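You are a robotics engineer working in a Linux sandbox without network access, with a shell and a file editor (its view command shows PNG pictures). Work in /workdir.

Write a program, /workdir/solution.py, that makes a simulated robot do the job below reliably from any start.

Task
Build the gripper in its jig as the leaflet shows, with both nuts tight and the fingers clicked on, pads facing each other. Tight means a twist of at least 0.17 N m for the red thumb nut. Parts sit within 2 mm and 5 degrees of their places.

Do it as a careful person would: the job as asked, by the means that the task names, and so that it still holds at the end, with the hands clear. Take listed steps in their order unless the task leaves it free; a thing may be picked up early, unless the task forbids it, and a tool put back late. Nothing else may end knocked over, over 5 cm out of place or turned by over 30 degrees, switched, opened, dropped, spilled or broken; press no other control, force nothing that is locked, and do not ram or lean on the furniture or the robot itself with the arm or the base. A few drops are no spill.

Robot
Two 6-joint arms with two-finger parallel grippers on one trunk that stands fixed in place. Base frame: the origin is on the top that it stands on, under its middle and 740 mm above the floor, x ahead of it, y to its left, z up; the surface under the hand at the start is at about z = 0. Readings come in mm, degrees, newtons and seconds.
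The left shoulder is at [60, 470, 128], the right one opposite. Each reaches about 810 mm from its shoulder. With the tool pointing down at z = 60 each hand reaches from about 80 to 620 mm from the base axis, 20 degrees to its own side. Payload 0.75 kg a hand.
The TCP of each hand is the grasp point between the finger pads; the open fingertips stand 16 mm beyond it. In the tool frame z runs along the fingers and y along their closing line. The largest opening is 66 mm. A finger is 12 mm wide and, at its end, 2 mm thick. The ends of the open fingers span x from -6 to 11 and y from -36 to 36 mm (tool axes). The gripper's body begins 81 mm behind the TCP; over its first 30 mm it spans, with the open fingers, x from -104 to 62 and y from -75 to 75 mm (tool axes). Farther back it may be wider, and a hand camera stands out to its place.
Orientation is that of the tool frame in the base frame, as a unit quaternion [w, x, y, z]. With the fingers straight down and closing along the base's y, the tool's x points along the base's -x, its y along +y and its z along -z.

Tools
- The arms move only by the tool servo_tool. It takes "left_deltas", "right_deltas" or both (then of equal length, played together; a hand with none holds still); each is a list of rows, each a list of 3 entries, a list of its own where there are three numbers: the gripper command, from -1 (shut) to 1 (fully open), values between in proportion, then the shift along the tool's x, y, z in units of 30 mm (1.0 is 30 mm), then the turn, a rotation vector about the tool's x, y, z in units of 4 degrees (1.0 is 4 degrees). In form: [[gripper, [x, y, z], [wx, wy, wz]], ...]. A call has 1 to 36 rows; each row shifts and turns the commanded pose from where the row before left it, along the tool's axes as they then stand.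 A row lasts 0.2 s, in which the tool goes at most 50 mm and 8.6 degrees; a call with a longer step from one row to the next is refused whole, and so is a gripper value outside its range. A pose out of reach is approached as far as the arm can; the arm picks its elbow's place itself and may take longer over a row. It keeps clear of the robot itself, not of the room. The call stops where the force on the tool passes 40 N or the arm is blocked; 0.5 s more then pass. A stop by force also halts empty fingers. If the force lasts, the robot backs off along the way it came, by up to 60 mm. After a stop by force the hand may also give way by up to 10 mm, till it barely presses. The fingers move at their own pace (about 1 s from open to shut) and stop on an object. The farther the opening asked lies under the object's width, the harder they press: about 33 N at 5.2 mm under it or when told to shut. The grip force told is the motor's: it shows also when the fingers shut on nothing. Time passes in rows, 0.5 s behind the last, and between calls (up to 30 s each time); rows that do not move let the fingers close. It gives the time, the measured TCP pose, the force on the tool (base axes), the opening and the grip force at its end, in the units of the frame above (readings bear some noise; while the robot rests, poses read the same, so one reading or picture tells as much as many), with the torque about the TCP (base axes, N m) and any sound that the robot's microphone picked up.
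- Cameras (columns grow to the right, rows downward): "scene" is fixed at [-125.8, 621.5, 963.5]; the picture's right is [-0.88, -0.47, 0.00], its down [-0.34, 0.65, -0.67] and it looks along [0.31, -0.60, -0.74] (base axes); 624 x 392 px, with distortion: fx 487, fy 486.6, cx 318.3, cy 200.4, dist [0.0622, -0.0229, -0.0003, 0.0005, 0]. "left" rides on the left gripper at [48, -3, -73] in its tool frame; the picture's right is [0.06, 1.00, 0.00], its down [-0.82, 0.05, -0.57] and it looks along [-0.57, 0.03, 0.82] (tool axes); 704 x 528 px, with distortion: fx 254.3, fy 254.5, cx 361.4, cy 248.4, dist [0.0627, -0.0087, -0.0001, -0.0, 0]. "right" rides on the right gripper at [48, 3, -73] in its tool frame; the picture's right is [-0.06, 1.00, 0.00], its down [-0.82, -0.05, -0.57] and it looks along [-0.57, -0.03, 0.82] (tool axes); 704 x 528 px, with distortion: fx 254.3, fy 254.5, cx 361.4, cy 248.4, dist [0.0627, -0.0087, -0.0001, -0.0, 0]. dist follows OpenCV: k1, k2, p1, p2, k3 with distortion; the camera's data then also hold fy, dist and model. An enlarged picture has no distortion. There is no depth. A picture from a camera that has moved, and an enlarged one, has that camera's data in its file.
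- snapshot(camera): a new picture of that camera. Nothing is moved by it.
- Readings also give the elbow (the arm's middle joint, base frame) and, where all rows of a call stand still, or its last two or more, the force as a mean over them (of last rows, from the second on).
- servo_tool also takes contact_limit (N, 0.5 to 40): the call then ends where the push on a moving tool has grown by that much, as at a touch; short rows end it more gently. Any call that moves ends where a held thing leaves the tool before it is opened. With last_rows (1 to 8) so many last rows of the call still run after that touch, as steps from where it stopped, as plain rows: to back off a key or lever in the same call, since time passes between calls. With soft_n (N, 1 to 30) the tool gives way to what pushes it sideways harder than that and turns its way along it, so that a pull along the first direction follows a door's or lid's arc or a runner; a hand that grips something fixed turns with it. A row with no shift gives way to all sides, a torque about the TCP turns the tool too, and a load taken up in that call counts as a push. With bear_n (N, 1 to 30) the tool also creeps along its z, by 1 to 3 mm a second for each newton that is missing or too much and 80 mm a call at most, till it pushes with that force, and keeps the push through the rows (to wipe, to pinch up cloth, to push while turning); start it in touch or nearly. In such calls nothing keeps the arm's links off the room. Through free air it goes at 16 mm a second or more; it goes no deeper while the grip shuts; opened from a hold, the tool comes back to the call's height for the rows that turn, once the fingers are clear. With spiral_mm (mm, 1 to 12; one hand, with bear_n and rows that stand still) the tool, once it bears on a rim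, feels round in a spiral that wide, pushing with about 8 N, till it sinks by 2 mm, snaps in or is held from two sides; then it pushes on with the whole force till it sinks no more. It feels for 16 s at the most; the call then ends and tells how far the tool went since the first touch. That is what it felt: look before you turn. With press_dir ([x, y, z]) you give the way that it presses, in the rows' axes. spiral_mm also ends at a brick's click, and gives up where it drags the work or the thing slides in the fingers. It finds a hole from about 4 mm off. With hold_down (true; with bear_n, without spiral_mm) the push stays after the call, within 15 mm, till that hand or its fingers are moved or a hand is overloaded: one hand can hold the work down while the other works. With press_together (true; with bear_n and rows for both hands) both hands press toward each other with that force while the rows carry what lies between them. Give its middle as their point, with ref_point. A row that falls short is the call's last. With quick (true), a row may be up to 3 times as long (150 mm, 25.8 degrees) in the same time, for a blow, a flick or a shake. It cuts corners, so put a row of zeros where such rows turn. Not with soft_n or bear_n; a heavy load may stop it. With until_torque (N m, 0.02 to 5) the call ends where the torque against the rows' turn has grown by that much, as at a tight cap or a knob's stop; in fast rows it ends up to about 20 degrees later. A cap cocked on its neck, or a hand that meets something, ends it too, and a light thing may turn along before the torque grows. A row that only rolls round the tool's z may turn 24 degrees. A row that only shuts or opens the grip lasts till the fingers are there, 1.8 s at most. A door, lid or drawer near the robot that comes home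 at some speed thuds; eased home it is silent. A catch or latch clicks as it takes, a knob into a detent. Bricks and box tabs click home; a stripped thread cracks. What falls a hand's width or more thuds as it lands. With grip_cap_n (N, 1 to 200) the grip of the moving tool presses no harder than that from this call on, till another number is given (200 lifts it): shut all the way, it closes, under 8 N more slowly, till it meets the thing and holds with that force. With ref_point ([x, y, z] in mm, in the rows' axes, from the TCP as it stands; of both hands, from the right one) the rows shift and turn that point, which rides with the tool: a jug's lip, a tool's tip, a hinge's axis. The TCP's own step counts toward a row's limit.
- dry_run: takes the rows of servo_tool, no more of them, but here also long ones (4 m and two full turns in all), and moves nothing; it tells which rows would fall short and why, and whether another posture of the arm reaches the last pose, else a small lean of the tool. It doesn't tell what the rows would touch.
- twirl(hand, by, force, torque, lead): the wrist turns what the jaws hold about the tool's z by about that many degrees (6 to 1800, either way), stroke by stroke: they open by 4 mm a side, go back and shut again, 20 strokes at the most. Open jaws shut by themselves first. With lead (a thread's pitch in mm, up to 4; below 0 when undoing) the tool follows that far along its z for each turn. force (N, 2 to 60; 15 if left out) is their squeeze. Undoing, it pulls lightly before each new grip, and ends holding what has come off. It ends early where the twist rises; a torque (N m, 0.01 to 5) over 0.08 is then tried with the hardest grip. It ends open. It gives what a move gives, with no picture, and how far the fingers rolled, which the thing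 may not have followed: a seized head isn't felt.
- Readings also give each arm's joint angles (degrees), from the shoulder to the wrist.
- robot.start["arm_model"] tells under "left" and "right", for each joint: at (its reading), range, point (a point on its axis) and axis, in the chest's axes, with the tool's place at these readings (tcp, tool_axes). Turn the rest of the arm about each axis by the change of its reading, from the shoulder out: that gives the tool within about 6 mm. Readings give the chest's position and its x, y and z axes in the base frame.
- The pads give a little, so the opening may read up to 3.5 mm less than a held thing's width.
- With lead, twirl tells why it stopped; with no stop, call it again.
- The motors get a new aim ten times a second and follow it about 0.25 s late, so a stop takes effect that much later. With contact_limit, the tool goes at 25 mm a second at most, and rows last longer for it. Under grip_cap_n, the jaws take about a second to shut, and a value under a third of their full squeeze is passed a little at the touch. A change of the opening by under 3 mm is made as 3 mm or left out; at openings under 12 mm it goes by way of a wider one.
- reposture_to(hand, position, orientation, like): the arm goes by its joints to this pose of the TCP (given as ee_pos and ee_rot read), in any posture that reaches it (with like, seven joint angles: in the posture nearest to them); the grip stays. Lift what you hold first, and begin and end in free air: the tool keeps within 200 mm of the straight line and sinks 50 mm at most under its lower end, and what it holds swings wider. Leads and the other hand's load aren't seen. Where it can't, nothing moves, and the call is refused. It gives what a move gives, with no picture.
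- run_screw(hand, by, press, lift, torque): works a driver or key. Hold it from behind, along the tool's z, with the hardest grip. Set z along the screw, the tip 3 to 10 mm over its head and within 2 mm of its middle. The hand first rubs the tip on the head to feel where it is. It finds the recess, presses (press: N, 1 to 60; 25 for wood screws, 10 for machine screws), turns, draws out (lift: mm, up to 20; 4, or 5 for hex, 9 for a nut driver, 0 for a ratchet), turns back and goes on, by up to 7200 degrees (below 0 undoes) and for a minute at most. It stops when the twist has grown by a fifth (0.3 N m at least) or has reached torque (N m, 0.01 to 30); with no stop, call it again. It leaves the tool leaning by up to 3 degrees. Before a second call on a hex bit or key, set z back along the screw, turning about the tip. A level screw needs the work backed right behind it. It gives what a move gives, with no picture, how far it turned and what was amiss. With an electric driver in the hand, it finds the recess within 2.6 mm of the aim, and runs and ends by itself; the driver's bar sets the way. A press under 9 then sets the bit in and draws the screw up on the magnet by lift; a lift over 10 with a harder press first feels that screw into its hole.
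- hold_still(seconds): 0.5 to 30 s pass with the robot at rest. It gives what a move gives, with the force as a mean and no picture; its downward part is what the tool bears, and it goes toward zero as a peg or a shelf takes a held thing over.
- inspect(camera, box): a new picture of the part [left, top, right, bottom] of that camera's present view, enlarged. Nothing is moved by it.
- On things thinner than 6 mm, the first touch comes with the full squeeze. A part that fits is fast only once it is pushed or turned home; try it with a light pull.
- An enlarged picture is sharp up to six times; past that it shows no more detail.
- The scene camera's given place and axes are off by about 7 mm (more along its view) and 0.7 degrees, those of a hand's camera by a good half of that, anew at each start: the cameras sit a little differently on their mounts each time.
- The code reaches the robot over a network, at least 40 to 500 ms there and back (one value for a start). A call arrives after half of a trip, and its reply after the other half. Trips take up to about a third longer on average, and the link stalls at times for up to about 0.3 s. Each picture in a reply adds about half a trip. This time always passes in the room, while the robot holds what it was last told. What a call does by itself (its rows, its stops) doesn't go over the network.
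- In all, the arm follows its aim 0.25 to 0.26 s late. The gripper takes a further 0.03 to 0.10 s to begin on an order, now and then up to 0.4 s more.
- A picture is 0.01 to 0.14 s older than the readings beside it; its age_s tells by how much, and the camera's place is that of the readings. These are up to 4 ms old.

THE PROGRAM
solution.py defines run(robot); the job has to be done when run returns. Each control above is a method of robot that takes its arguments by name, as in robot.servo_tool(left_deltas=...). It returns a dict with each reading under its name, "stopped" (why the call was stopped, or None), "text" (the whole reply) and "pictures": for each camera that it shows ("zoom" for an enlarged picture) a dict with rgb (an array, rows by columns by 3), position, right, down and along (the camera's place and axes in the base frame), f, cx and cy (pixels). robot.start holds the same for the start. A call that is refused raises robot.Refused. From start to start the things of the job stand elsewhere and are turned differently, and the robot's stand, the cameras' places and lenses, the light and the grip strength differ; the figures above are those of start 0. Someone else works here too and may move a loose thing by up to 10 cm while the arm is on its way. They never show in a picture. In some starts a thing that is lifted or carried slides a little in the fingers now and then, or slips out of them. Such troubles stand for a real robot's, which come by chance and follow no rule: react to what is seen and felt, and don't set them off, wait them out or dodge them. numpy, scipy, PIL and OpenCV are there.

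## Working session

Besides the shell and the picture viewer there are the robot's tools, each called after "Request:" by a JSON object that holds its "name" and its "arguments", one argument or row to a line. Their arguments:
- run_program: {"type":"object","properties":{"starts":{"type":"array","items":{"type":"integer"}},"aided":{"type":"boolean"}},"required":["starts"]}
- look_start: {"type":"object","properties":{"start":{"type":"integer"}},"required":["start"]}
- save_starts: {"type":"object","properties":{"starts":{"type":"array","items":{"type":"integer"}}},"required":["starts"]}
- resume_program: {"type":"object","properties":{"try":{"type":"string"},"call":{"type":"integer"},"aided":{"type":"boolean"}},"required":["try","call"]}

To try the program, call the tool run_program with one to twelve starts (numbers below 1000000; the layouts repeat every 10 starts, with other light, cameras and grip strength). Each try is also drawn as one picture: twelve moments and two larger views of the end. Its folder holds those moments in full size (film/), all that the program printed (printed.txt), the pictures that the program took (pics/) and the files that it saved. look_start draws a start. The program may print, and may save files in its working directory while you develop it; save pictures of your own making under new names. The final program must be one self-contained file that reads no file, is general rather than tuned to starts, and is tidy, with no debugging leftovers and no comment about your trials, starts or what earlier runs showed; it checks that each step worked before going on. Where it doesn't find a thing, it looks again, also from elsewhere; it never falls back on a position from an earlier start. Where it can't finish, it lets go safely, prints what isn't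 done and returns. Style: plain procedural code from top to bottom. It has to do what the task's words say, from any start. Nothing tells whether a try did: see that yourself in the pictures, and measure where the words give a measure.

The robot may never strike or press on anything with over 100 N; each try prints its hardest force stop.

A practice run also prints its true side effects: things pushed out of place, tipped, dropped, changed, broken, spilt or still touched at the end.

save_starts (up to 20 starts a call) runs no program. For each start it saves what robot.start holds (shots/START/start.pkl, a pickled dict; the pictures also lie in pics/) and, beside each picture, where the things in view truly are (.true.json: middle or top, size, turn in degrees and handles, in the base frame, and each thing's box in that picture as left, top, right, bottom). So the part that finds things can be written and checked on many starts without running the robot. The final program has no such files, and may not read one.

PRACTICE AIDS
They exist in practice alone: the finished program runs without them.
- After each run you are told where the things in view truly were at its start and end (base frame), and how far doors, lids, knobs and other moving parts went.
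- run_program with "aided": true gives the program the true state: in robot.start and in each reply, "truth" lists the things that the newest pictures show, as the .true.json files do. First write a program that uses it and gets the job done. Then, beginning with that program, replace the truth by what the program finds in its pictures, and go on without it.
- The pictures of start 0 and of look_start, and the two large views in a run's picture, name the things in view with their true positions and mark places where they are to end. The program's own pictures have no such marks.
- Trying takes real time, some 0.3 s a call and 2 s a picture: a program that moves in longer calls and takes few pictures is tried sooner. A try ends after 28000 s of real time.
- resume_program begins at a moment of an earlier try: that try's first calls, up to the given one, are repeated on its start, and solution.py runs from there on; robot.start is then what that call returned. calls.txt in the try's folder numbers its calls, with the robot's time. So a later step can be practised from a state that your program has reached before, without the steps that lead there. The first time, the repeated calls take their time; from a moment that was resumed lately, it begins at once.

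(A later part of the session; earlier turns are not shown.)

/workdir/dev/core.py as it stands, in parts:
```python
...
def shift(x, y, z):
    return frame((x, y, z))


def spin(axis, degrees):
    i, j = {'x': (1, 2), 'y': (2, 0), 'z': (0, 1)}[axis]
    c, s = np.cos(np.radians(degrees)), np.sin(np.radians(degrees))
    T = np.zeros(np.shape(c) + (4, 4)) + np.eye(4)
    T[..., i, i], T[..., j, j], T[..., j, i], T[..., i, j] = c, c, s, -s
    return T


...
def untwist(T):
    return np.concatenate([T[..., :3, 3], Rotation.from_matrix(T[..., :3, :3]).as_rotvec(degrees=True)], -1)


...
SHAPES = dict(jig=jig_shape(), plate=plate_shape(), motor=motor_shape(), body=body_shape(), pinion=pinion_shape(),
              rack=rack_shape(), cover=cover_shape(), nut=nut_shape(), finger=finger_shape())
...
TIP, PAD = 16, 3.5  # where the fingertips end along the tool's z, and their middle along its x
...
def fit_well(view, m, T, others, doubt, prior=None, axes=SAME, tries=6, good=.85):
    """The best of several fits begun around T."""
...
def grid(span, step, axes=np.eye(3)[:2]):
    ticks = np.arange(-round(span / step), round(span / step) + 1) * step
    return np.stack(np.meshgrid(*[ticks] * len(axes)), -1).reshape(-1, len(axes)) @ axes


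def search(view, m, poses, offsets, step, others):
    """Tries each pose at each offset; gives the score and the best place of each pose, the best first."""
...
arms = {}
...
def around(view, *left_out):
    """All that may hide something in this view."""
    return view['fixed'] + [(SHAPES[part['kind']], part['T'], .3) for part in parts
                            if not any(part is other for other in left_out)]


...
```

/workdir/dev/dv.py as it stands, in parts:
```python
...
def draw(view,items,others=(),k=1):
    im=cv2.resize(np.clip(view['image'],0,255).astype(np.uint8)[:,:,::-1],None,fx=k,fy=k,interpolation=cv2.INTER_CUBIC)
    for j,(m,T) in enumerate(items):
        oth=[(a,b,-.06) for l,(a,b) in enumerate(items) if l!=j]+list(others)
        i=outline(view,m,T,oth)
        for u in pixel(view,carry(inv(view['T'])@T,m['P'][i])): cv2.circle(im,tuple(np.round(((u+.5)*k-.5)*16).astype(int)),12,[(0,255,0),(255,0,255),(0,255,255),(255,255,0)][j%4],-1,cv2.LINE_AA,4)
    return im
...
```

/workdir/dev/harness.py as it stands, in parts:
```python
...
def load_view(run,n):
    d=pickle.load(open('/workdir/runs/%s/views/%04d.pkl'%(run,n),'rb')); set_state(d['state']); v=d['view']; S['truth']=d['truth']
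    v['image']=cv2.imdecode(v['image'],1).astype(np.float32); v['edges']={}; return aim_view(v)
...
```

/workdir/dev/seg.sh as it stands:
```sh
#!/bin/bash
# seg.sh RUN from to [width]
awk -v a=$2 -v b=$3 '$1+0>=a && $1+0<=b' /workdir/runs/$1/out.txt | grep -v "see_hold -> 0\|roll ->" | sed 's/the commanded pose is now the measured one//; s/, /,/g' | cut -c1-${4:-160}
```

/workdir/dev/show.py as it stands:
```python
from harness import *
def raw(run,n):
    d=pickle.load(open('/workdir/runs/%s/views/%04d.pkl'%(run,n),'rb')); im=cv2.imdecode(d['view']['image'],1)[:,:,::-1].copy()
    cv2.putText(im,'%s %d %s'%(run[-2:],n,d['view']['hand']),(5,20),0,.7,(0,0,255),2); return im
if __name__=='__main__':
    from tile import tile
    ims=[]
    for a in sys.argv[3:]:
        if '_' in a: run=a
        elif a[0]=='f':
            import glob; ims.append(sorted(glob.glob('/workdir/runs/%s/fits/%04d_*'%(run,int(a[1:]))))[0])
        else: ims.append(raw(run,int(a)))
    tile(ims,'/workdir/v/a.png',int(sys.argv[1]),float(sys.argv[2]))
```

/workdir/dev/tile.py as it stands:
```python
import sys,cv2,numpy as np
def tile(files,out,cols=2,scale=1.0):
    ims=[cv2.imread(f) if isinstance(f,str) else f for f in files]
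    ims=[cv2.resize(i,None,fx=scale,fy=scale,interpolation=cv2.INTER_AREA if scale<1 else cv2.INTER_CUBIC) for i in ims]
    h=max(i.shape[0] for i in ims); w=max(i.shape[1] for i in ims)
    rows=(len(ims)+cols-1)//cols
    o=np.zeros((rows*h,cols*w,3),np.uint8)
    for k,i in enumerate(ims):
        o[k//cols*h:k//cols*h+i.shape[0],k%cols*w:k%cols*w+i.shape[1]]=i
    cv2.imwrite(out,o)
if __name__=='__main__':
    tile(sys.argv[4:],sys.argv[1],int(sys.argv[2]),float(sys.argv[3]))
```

```bash
cd /workdir; dev/seg.sh 033_start11 140 200 210; echo; dev/seg.sh 027_start0 495 530 200; echo; grep -h "plan -> plate\|plan -> body\|plan -> cover" runs/033*/out.txt | cut -c1-190
```

```text
140 276s   confirm -> 0.8 
140 276s  seek -> rack [55.0,265.0,16.0] 0.80 est-truth [1.2 2.4 0. ] yaw 134.0 tilt 0 cpu 7
140 276s CHECKPOINT survey 140
140 276s  plan -> plate left grip [0.0,0.0,4.5,0.0,180.0,0.0] w 48.0 c 1.0 lean 0/0 last True to [174.8,-48.4,10.0,-0.0,-0.0,-90.1] cpu 4
140 276s  pick 
143 286s   measure -> q 0.89 d [-0.2,-0.3,0.1,0.1,-0.1,-0.1] est-truth [-0.2  1.9 -0.4] yaw 151.0 tilt 0 
148 293s   measure -> q 0.85 d [-0.0,0.3,0.1,-0.0,0.0,-0.0] est-truth [-0.2  2.1 -0.3] yaw 151.0 tilt 0 
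155 307s   settle 7 [0.26,0.65,0.3,1.58,0.22,0.08]
158 313s      ! servo_tool stopped in row 5 (left hand): the held thing left the tool;  []
158 313s   pick TROUBLE the arm was stopped: stopped in row 5 (left hand): the held thing left the tool; 
158 313s  PRINT Trying again: the arm was stopped: stopped in row 5 (left hand): the held thing left the tool; 
158 313s  recover 
160 315s  recover 
164 322s  seek -> plate [53.0,171.0,36.0] 0.87 est-truth [-0.   2.5 -0.3] yaw 150.0 tilt 0 
164 322s  plan -> plate left grip [0.0,0.0,4.5,180.0,0.0,0.0] w 48.0 c 1.0 lean 0/0 last True to [174.8,-48.4,10.0,0.0,0.0,89.9] 
164 322s  pick 
167 331s   measure -> q 0.90 d [0.4,-0.2,-0.2,-0.1,-0.2,-0.0] est-truth [ 0.3  2.3 -0.5] yaw 150.0 tilt 0 
172 339s   measure -> q 0.87 d [0.2,0.1,0.3,-0.0,0.0,-0.0] est-truth [ 0.5  2.4 -0.2] yaw 150.0 tilt 0 
173 342s   settle 1 [0.14,0.11,-0.31,1.21,-0.24,-0.1]
176 348s      ! servo_tool stopped in row 6 (left hand): the held thing left the tool;  []
176 348s   pick TROUBLE the arm was stopped: stopped in row 6 (left hand): the held thing left the tool; 
176 348s  PRINT Trying again: the arm was stopped: stopped in row 6 (left hand): the held thing left the tool; 
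176 348s  recover 
178 351s  recover 
182 356s  seek -> plate [54.0,175.0,36.0] 0.87 est-truth [ 0.7  2.1 -0.3] yaw 149.0 tilt 0 
182 356s  plan -> plate left grip [-0.0,0.0,7.0,180.0,0.0,0.0] w 48.0 c 1.6 lean 0/0 last True to [174.8,-48.4,10.0,0.0,0.0,89.9] cpu 3
182 356s  pick 
185 366s   measure -> q 0.90 d [0.1,-0.1,0.0,-0.1,-0.2,-0.0] est-truth [ 0.7  2.  -0.3] yaw 149.0 tilt 0 
190 374s   measure -> q 0.86 d [-0.1,-0.1,0.0,0.0,0.0,-0.0] est-truth [ 0.7  1.9 -0.3] yaw 149.0 tilt 0 
192 378s   settle 2 [0.33,-0.55,0.58,0.89,-0.18,0.13]
196 384s  insert 
200 388s   anchor -> q 0.92 fix [-0.1,-0.1,-0.0,-0.0,0.0,0.1] 

499 791s  settle 7 [-0.8,-0.05,0.86,-0.1,-0.92,-0.19]
503 795s  see_hold -> 5.25 q 0.89 d [-0.2,2.2,2.9,4.1,-0.3,-0.2] gap 20.4 est-truth [-0.2  0.5  2.1] yaw -68.0 tilt 21 
507 803s see_hold -> 3.38 q 0.94 d [-0.1,2.4,-0.3,6.6,0.3,0.1] gap 20.4 est-truth [ 0.9 -0.8  1.7] yaw 105.0 tilt 11 
508 803s anchor -> q 0.39 fix [0.0,0.0,0.0,0.0,0.0,0.0] 
510 810s    ! servo_tool stopped in row 4 (left hand): the held thing left the tool;  []
510 810s PRINT Trying again: the arm was stopped: stopped in row 4 (left hand): the held thing left the tool; 
510 810s recover 
519 825s  confirm ('nut',[154.0,52.0,7.0],np.float64(0.42))
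525 839s  confirm ('nut',[204.0,55.0,11.0],np.float64(0.35))

80 180s  plan -> plate left grip [0.0, 0.0, 4.5, 180.0, 0.0, 0.0] w 48.0 c 1.0 lean 0/0 last True to [176.3, -50.4, 10.0, 0.0, 0.0, 89.6] cpu 4
165 342s  plan -> body right grip [0.0, 0.0, 20.0, 180.0, 0.0, 0.0] w 48.0 c 0.4 lean 0/0 last True to [176.3, -50.4, 22.5, -0.0, -0.0, -90.4] 
333 660s  plan -> cover right grip [0.0, 0.0, 3.2, 0.0, 180.0, 0.0] w 48.0 c 2.0 lean 0/0 last True to [176.3, -50.4, 67.0, 0.0, 0.0, 89.6] cpu 3
140 276s  plan -> plate left grip [0.0, 0.0, 4.5, 0.0, 180.0, 0.0] w 48.0 c 1.0 lean 0/0 last True to [174.8, -48.4, 10.0, -0.0, -0.0, -90.1] cpu 4
164 322s  plan -> plate left grip [0.0, 0.0, 4.5, 180.0, 0.0, 0.0] w 48.0 c 1.0 lean 0/0 last True to [174.8, -48.4, 10.0, 0.0, 0.0, 89.9] 
182 356s  plan -> plate left grip [-0.0, 0.0, 7.0, 180.0, 0.0, 0.0] w 48.0 c 1.6 lean 0/0 last True to [174.8, -48.4, 10.0, 0.0, 0.0, 89.9] cpu 3
247 466s  plan -> body right grip [0.0, 0.0, 20.0, 0.0, 180.0, 0.0] w 48.0 c 0.4 lean 0/0 last True to [174.8, -48.4, 22.5, 0.0, 0.0, 89.9] 
80 176s  plan -> plate right grip [-53.0, 1.2, 44.1, -121.0, -121.0, -12.7] w 5.8 c 12.3 lean 12/12 last True to [76.0, 2.1, 10.0, 0.0, 0.0, 90.1] cpu 15
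146 300s  plan -> body left grip [35.2, 0.0, 32.2, -176.1, -0.0, 37.4] w 48.0 c 2.7 lean 24/24 last True to [76.0, 2.1, 22.5, 0.0, 0.0, 90.1] cpu 6
309 568s  plan -> cover left grip [0.0, 0.0, 3.2, 0.0, 180.0, 0.0] w 48.0 c 2.0 lean 0/0 last True to [76.0, 2.1, 67.0, 0.0, 0.0, -89.9] cpu 5
82 174s  plan -> plate right grip [-53.0, 1.2, 44.1, -121.0, -121.0, -12.7] w 5.8 c 12.3 lean 12/12 last True to [74.2, -0.9, 10.0, 0.0, 0.0, 89.4] cpu 11
146 292s  plan -> plate left grip [0.0, 0.0, 4.5, 180.0, 0.0, 0.0] w 48.0 c 1.0 lean 0/0 last True to [173.2, -51.8, 10.0, 0.0, 0.0, 89.8] cpu 4
220 423s  plan -> body right grip [0.0, 0.0, 20.0, 180.0, 0.0, 0.0] w 48.0 c 0.4 lean 0/0 last True to [173.2, -51.8, 22.5, -0.0, -0.0, -90.2] 
425 753s  plan -> cover right grip [36.4, 0.0, 4.9, -0.0, -156.0, -0.0] w 48.0 c 4.7 lean 24/24 last True to [173.2, -51.8, 67.0, -0.0, -0.0, -90.2] cpu 10
81 164s  plan -> plate right grip [-53.0, 1.2, 44.1, -121.0, 121.0, 12.7] w 5.8 c 12.3 lean 12/12 last True to [79.1, -0.1, 10.0, 0.0, 0.0, 90.4] cpu 13
148 267s  plan -> body right grip [35.2, 0.0, 32.2, -176.1, -0.0, 37.4] w 48.0 c 2.7 lean 24/24 last True to [79.1, -0.1, 22.5, 0.0, 0.0, -89.6] cpu 10
310 507s  plan -> cover left grip [0.0, 0.0, 1.4, 0.0, 180.0, 0.0] w 48.0 c 1.3 lean 0/0 last True to [79.1, -0.1, 67.0, 0.0, 0.0, -89.6] 
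106 222s  plan -> plate right grip [-53.0, 1.2, 44.1, -121.0, -121.0, -12.7] w 5.8 c 12.3 lean 12/12 last True to [75.3, -0.9, 10.0, 0.0, 0.0, 89.8] cpu 16
171 347s  plan -> body left grip [-35.2, 0.0, 32.2, 0.0, 156.0, 0.0] w 48.0 c 2.7 lean 24/24 last True to [75.3, -0.9, 22.5, -0.0, -0.0, -90.2] cpu 6
362 660s  plan -> cover left grip [18.0, 0.0, 1.4, 180.0, 0.0, 0.0] w 48.0 c 2.3 lean 0/0 last True to [75.3, -0.9, 67.0, 0.0, 0.0, 89.8] cpu 7
78 168s  plan -> plate left grip [0.0, 0.0, 4.5, 180.0, 0.0, 0.0] w 48.0 c 1.0 lean 0/0 last True to [174.7, -49.5, 10.0, 0.0, 0.0, 90.6] cpu 4
154 310s  plan -> body right grip [0.0, 0.0, 20.0, 0.0, 180.0, 0.0] w 48.0 c 0.4 lean 0/0 last True to [174.7, -49.5, 22.5, 0.0, 0.0, 90.6] 
315 598s  plan -> cover right grip [0.0, 0.0, 1.4, 180.0, 0.0, 0.0] w 48.0 c 1.3 lean 0/0 last True to [174.7, -49.5, 67.0, 0.0, 0.0, -89.4] cpu 4
322 619s  plan -> cover right grip [0.0, 0.0, 3.2, 180.0, 0.0, 0.0] w 48.0 c 2.0 lean 0/0 last True to [174.7, -49.5, 67.0, 0.0, 0.0, -89.4] cpu 3
356 678s  plan -> cover right grip [0.0, 0.0, 1.4, 0.0, 180.0, 0.0] w 48.0 c 1.3 lean 1/0 last True to [174.7, -49.5, 67.0, 0.0, 0.0, 90.6] cpu 11
394 751s  plan -> cover right grip [-0.5, 0.0, 1.5, -179.0, -0.0, 18.8] w 48.0 c 1.3 lean 11/12 last True to [174.7, -49.5, 67.0, 0.0, 0.0, -89.4] cpu 13
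```

```bash
cd /workdir; dev/seg.sh 033_start13 80 130 200; ls runs/033_start13/views | tail -8; cd dev; OPENBLAS_NUM_THREADS=1 python show.py 3 0.62 033_start13 $(ls ../runs/033_start13/views | tail -6 | sed 's/.pkl//; s/^0*//')
```

```text
82 174s  plan -> plate right grip [-53.0,1.2,44.1,-121.0,-121.0,-12.7] w 5.8 c 12.3 lean 12/12 last True to [74.2,-0.9,10.0,0.0,0.0,89.4] cpu 11
82 174s  pick 
85 179s   measure -> q 0.77 d [-0.5,0.8,0.2,-0.1,-0.5,0.1] est-truth [-3.8  0.1  0.4] yaw -129.0 tilt 0 
90 186s   measure -> q 0.81 d [-0.2,0.2,-0.0,-0.0,0.0,0.0] est-truth [-4.   0.3  0.4] yaw -129.0 tilt 0 
91 189s   settle 1 [-0.27,0.04,-0.13,-0.01,0.13,0.34]
95 194s   see_hold -> 1.65 q 0.85 d [0.6,0.5,-0.8,0.5,-0.4,-0.1] gap 5.0 est-truth [-4.4  0.3  0.6] yaw -129.0 tilt 1 
95 194s  insert 
101 205s    see_hold TROUBLE the plate is not seen in the hand
101 205s   insert TROUBLE the plate is not seen in the hand
101 205s  PRINT Trying again: the plate is not seen in the hand
101 205s  recover 
101 205s  recover 
105 213s   set_down 
111 221s     see_hold TROUBLE the plate is not seen in the hand
111 221s    set_down TROUBLE the plate is not seen in the hand
111 221s   recover TROUBLE the plate is not seen in the hand
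111 221s  fit_part TROUBLE the plate is not seen in the hand
111 221s PRINT Stopped,because the plate is not seen in the hand. Not done: fit the plate,fit the motor,fit the body,fit the pinion,fit the rack,fit the second rack,fit the cover,fit the nut,fit the s
111 221s recover 
115 229s  set_down 
118 231s    see_hold TROUBLE the plate is not seen in the hand
118 231s   set_down TROUBLE the plate is not seen in the hand
118 231s  recover TROUBLE the plate is not seen in the hand
118 231s PRINT While withdrawing: the plate is not seen in the hand
120 238s recover 
122 239s END cpu 89
0074.pkl
0079.pkl
0085.pkl
0090.pkl
0095.pkl
0101.pkl
0111.pkl
0118.pkl
```

View /workdir/v/a.png

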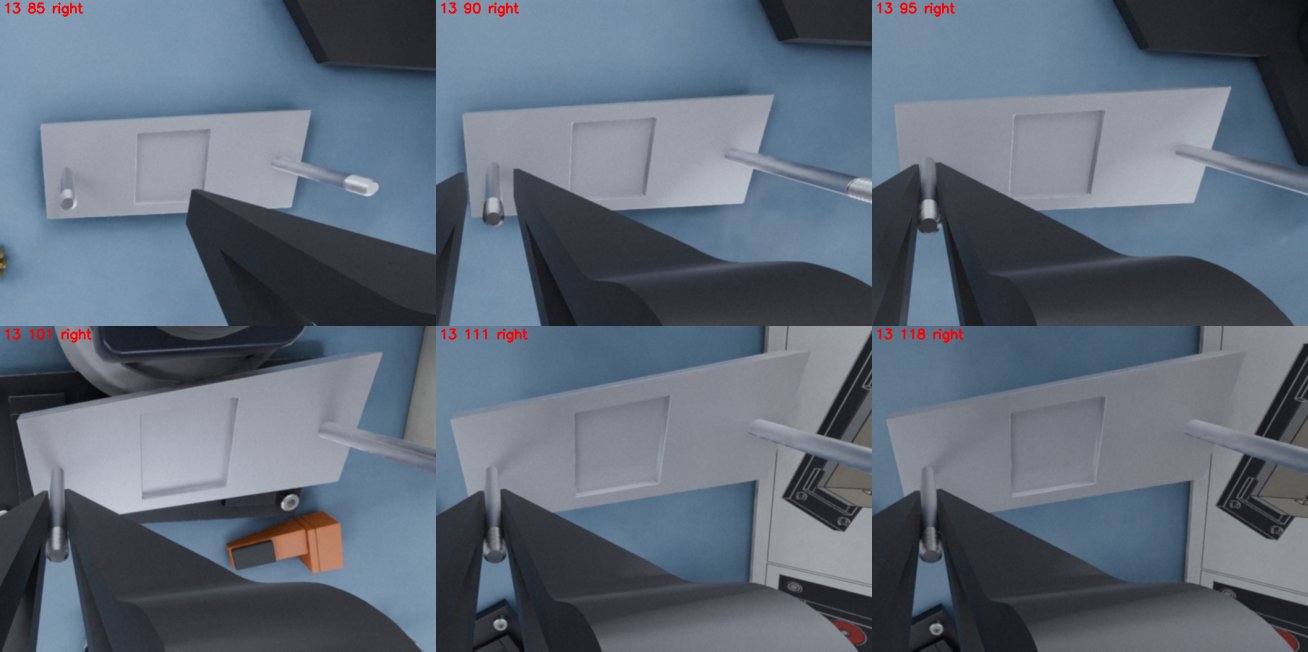

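```bash
cd /workdir/dev; export OPENBLAS_NUM_THREADS=1; cat > t18.py <<'EOF'
from harness import *
from tile import tile
v=load_view('033_start13',101); arm=arms['right']; part=arm['held']; m=SHAPES['plate']; before=part['T']; others=around(v,part)
pivot=v['tool']@shift(PAD,0,10); t=time.time()
R=np.array([spin('y',a)@spin('z',b) for a in range(-60,61,6) for b in range(-24,25,6)])
res=search(v,m,pivot@R@inv(pivot)@before,grid(12,2,v['tool'][:3,[0,2]].T),2,others); print(time.time()-t)
ims=[]
for s,T in res[:4]:
    T,q,_=fit_well(v,m,T,others,(3,1.5,3,3,6,3),axes=v['tool'],tries=2)
    print(round(s,3),round(q,2),untwist(inv(pivot)@T@inv(before)@pivot),'tilt',np.degrees(np.arccos(T[2,2])))
    ims.append(draw(v,[(m,T)],others))
tile(ims[:2],'/workdir/v/a.png',2,.7)
EOF
python t18.py
```

```text
4.4875874519348145
0.337 0.74 [-0.15 -0.18  3.95 -0.34  8.34 -7.06] tilt 8.205275391818123
0.298 0.49 [12.49 -0.63  5.41  0.51 -4.55 -5.41] tilt 5.129137225373335
0.285 0.86 [-0.54 -0.37  3.11 -0.07  8.93 -7.11] tilt 8.708833859870781
0.282 0.52 [11.56  0.17  8.41  1.75 -7.31 -5.7 ] tilt 7.766659730830067
```

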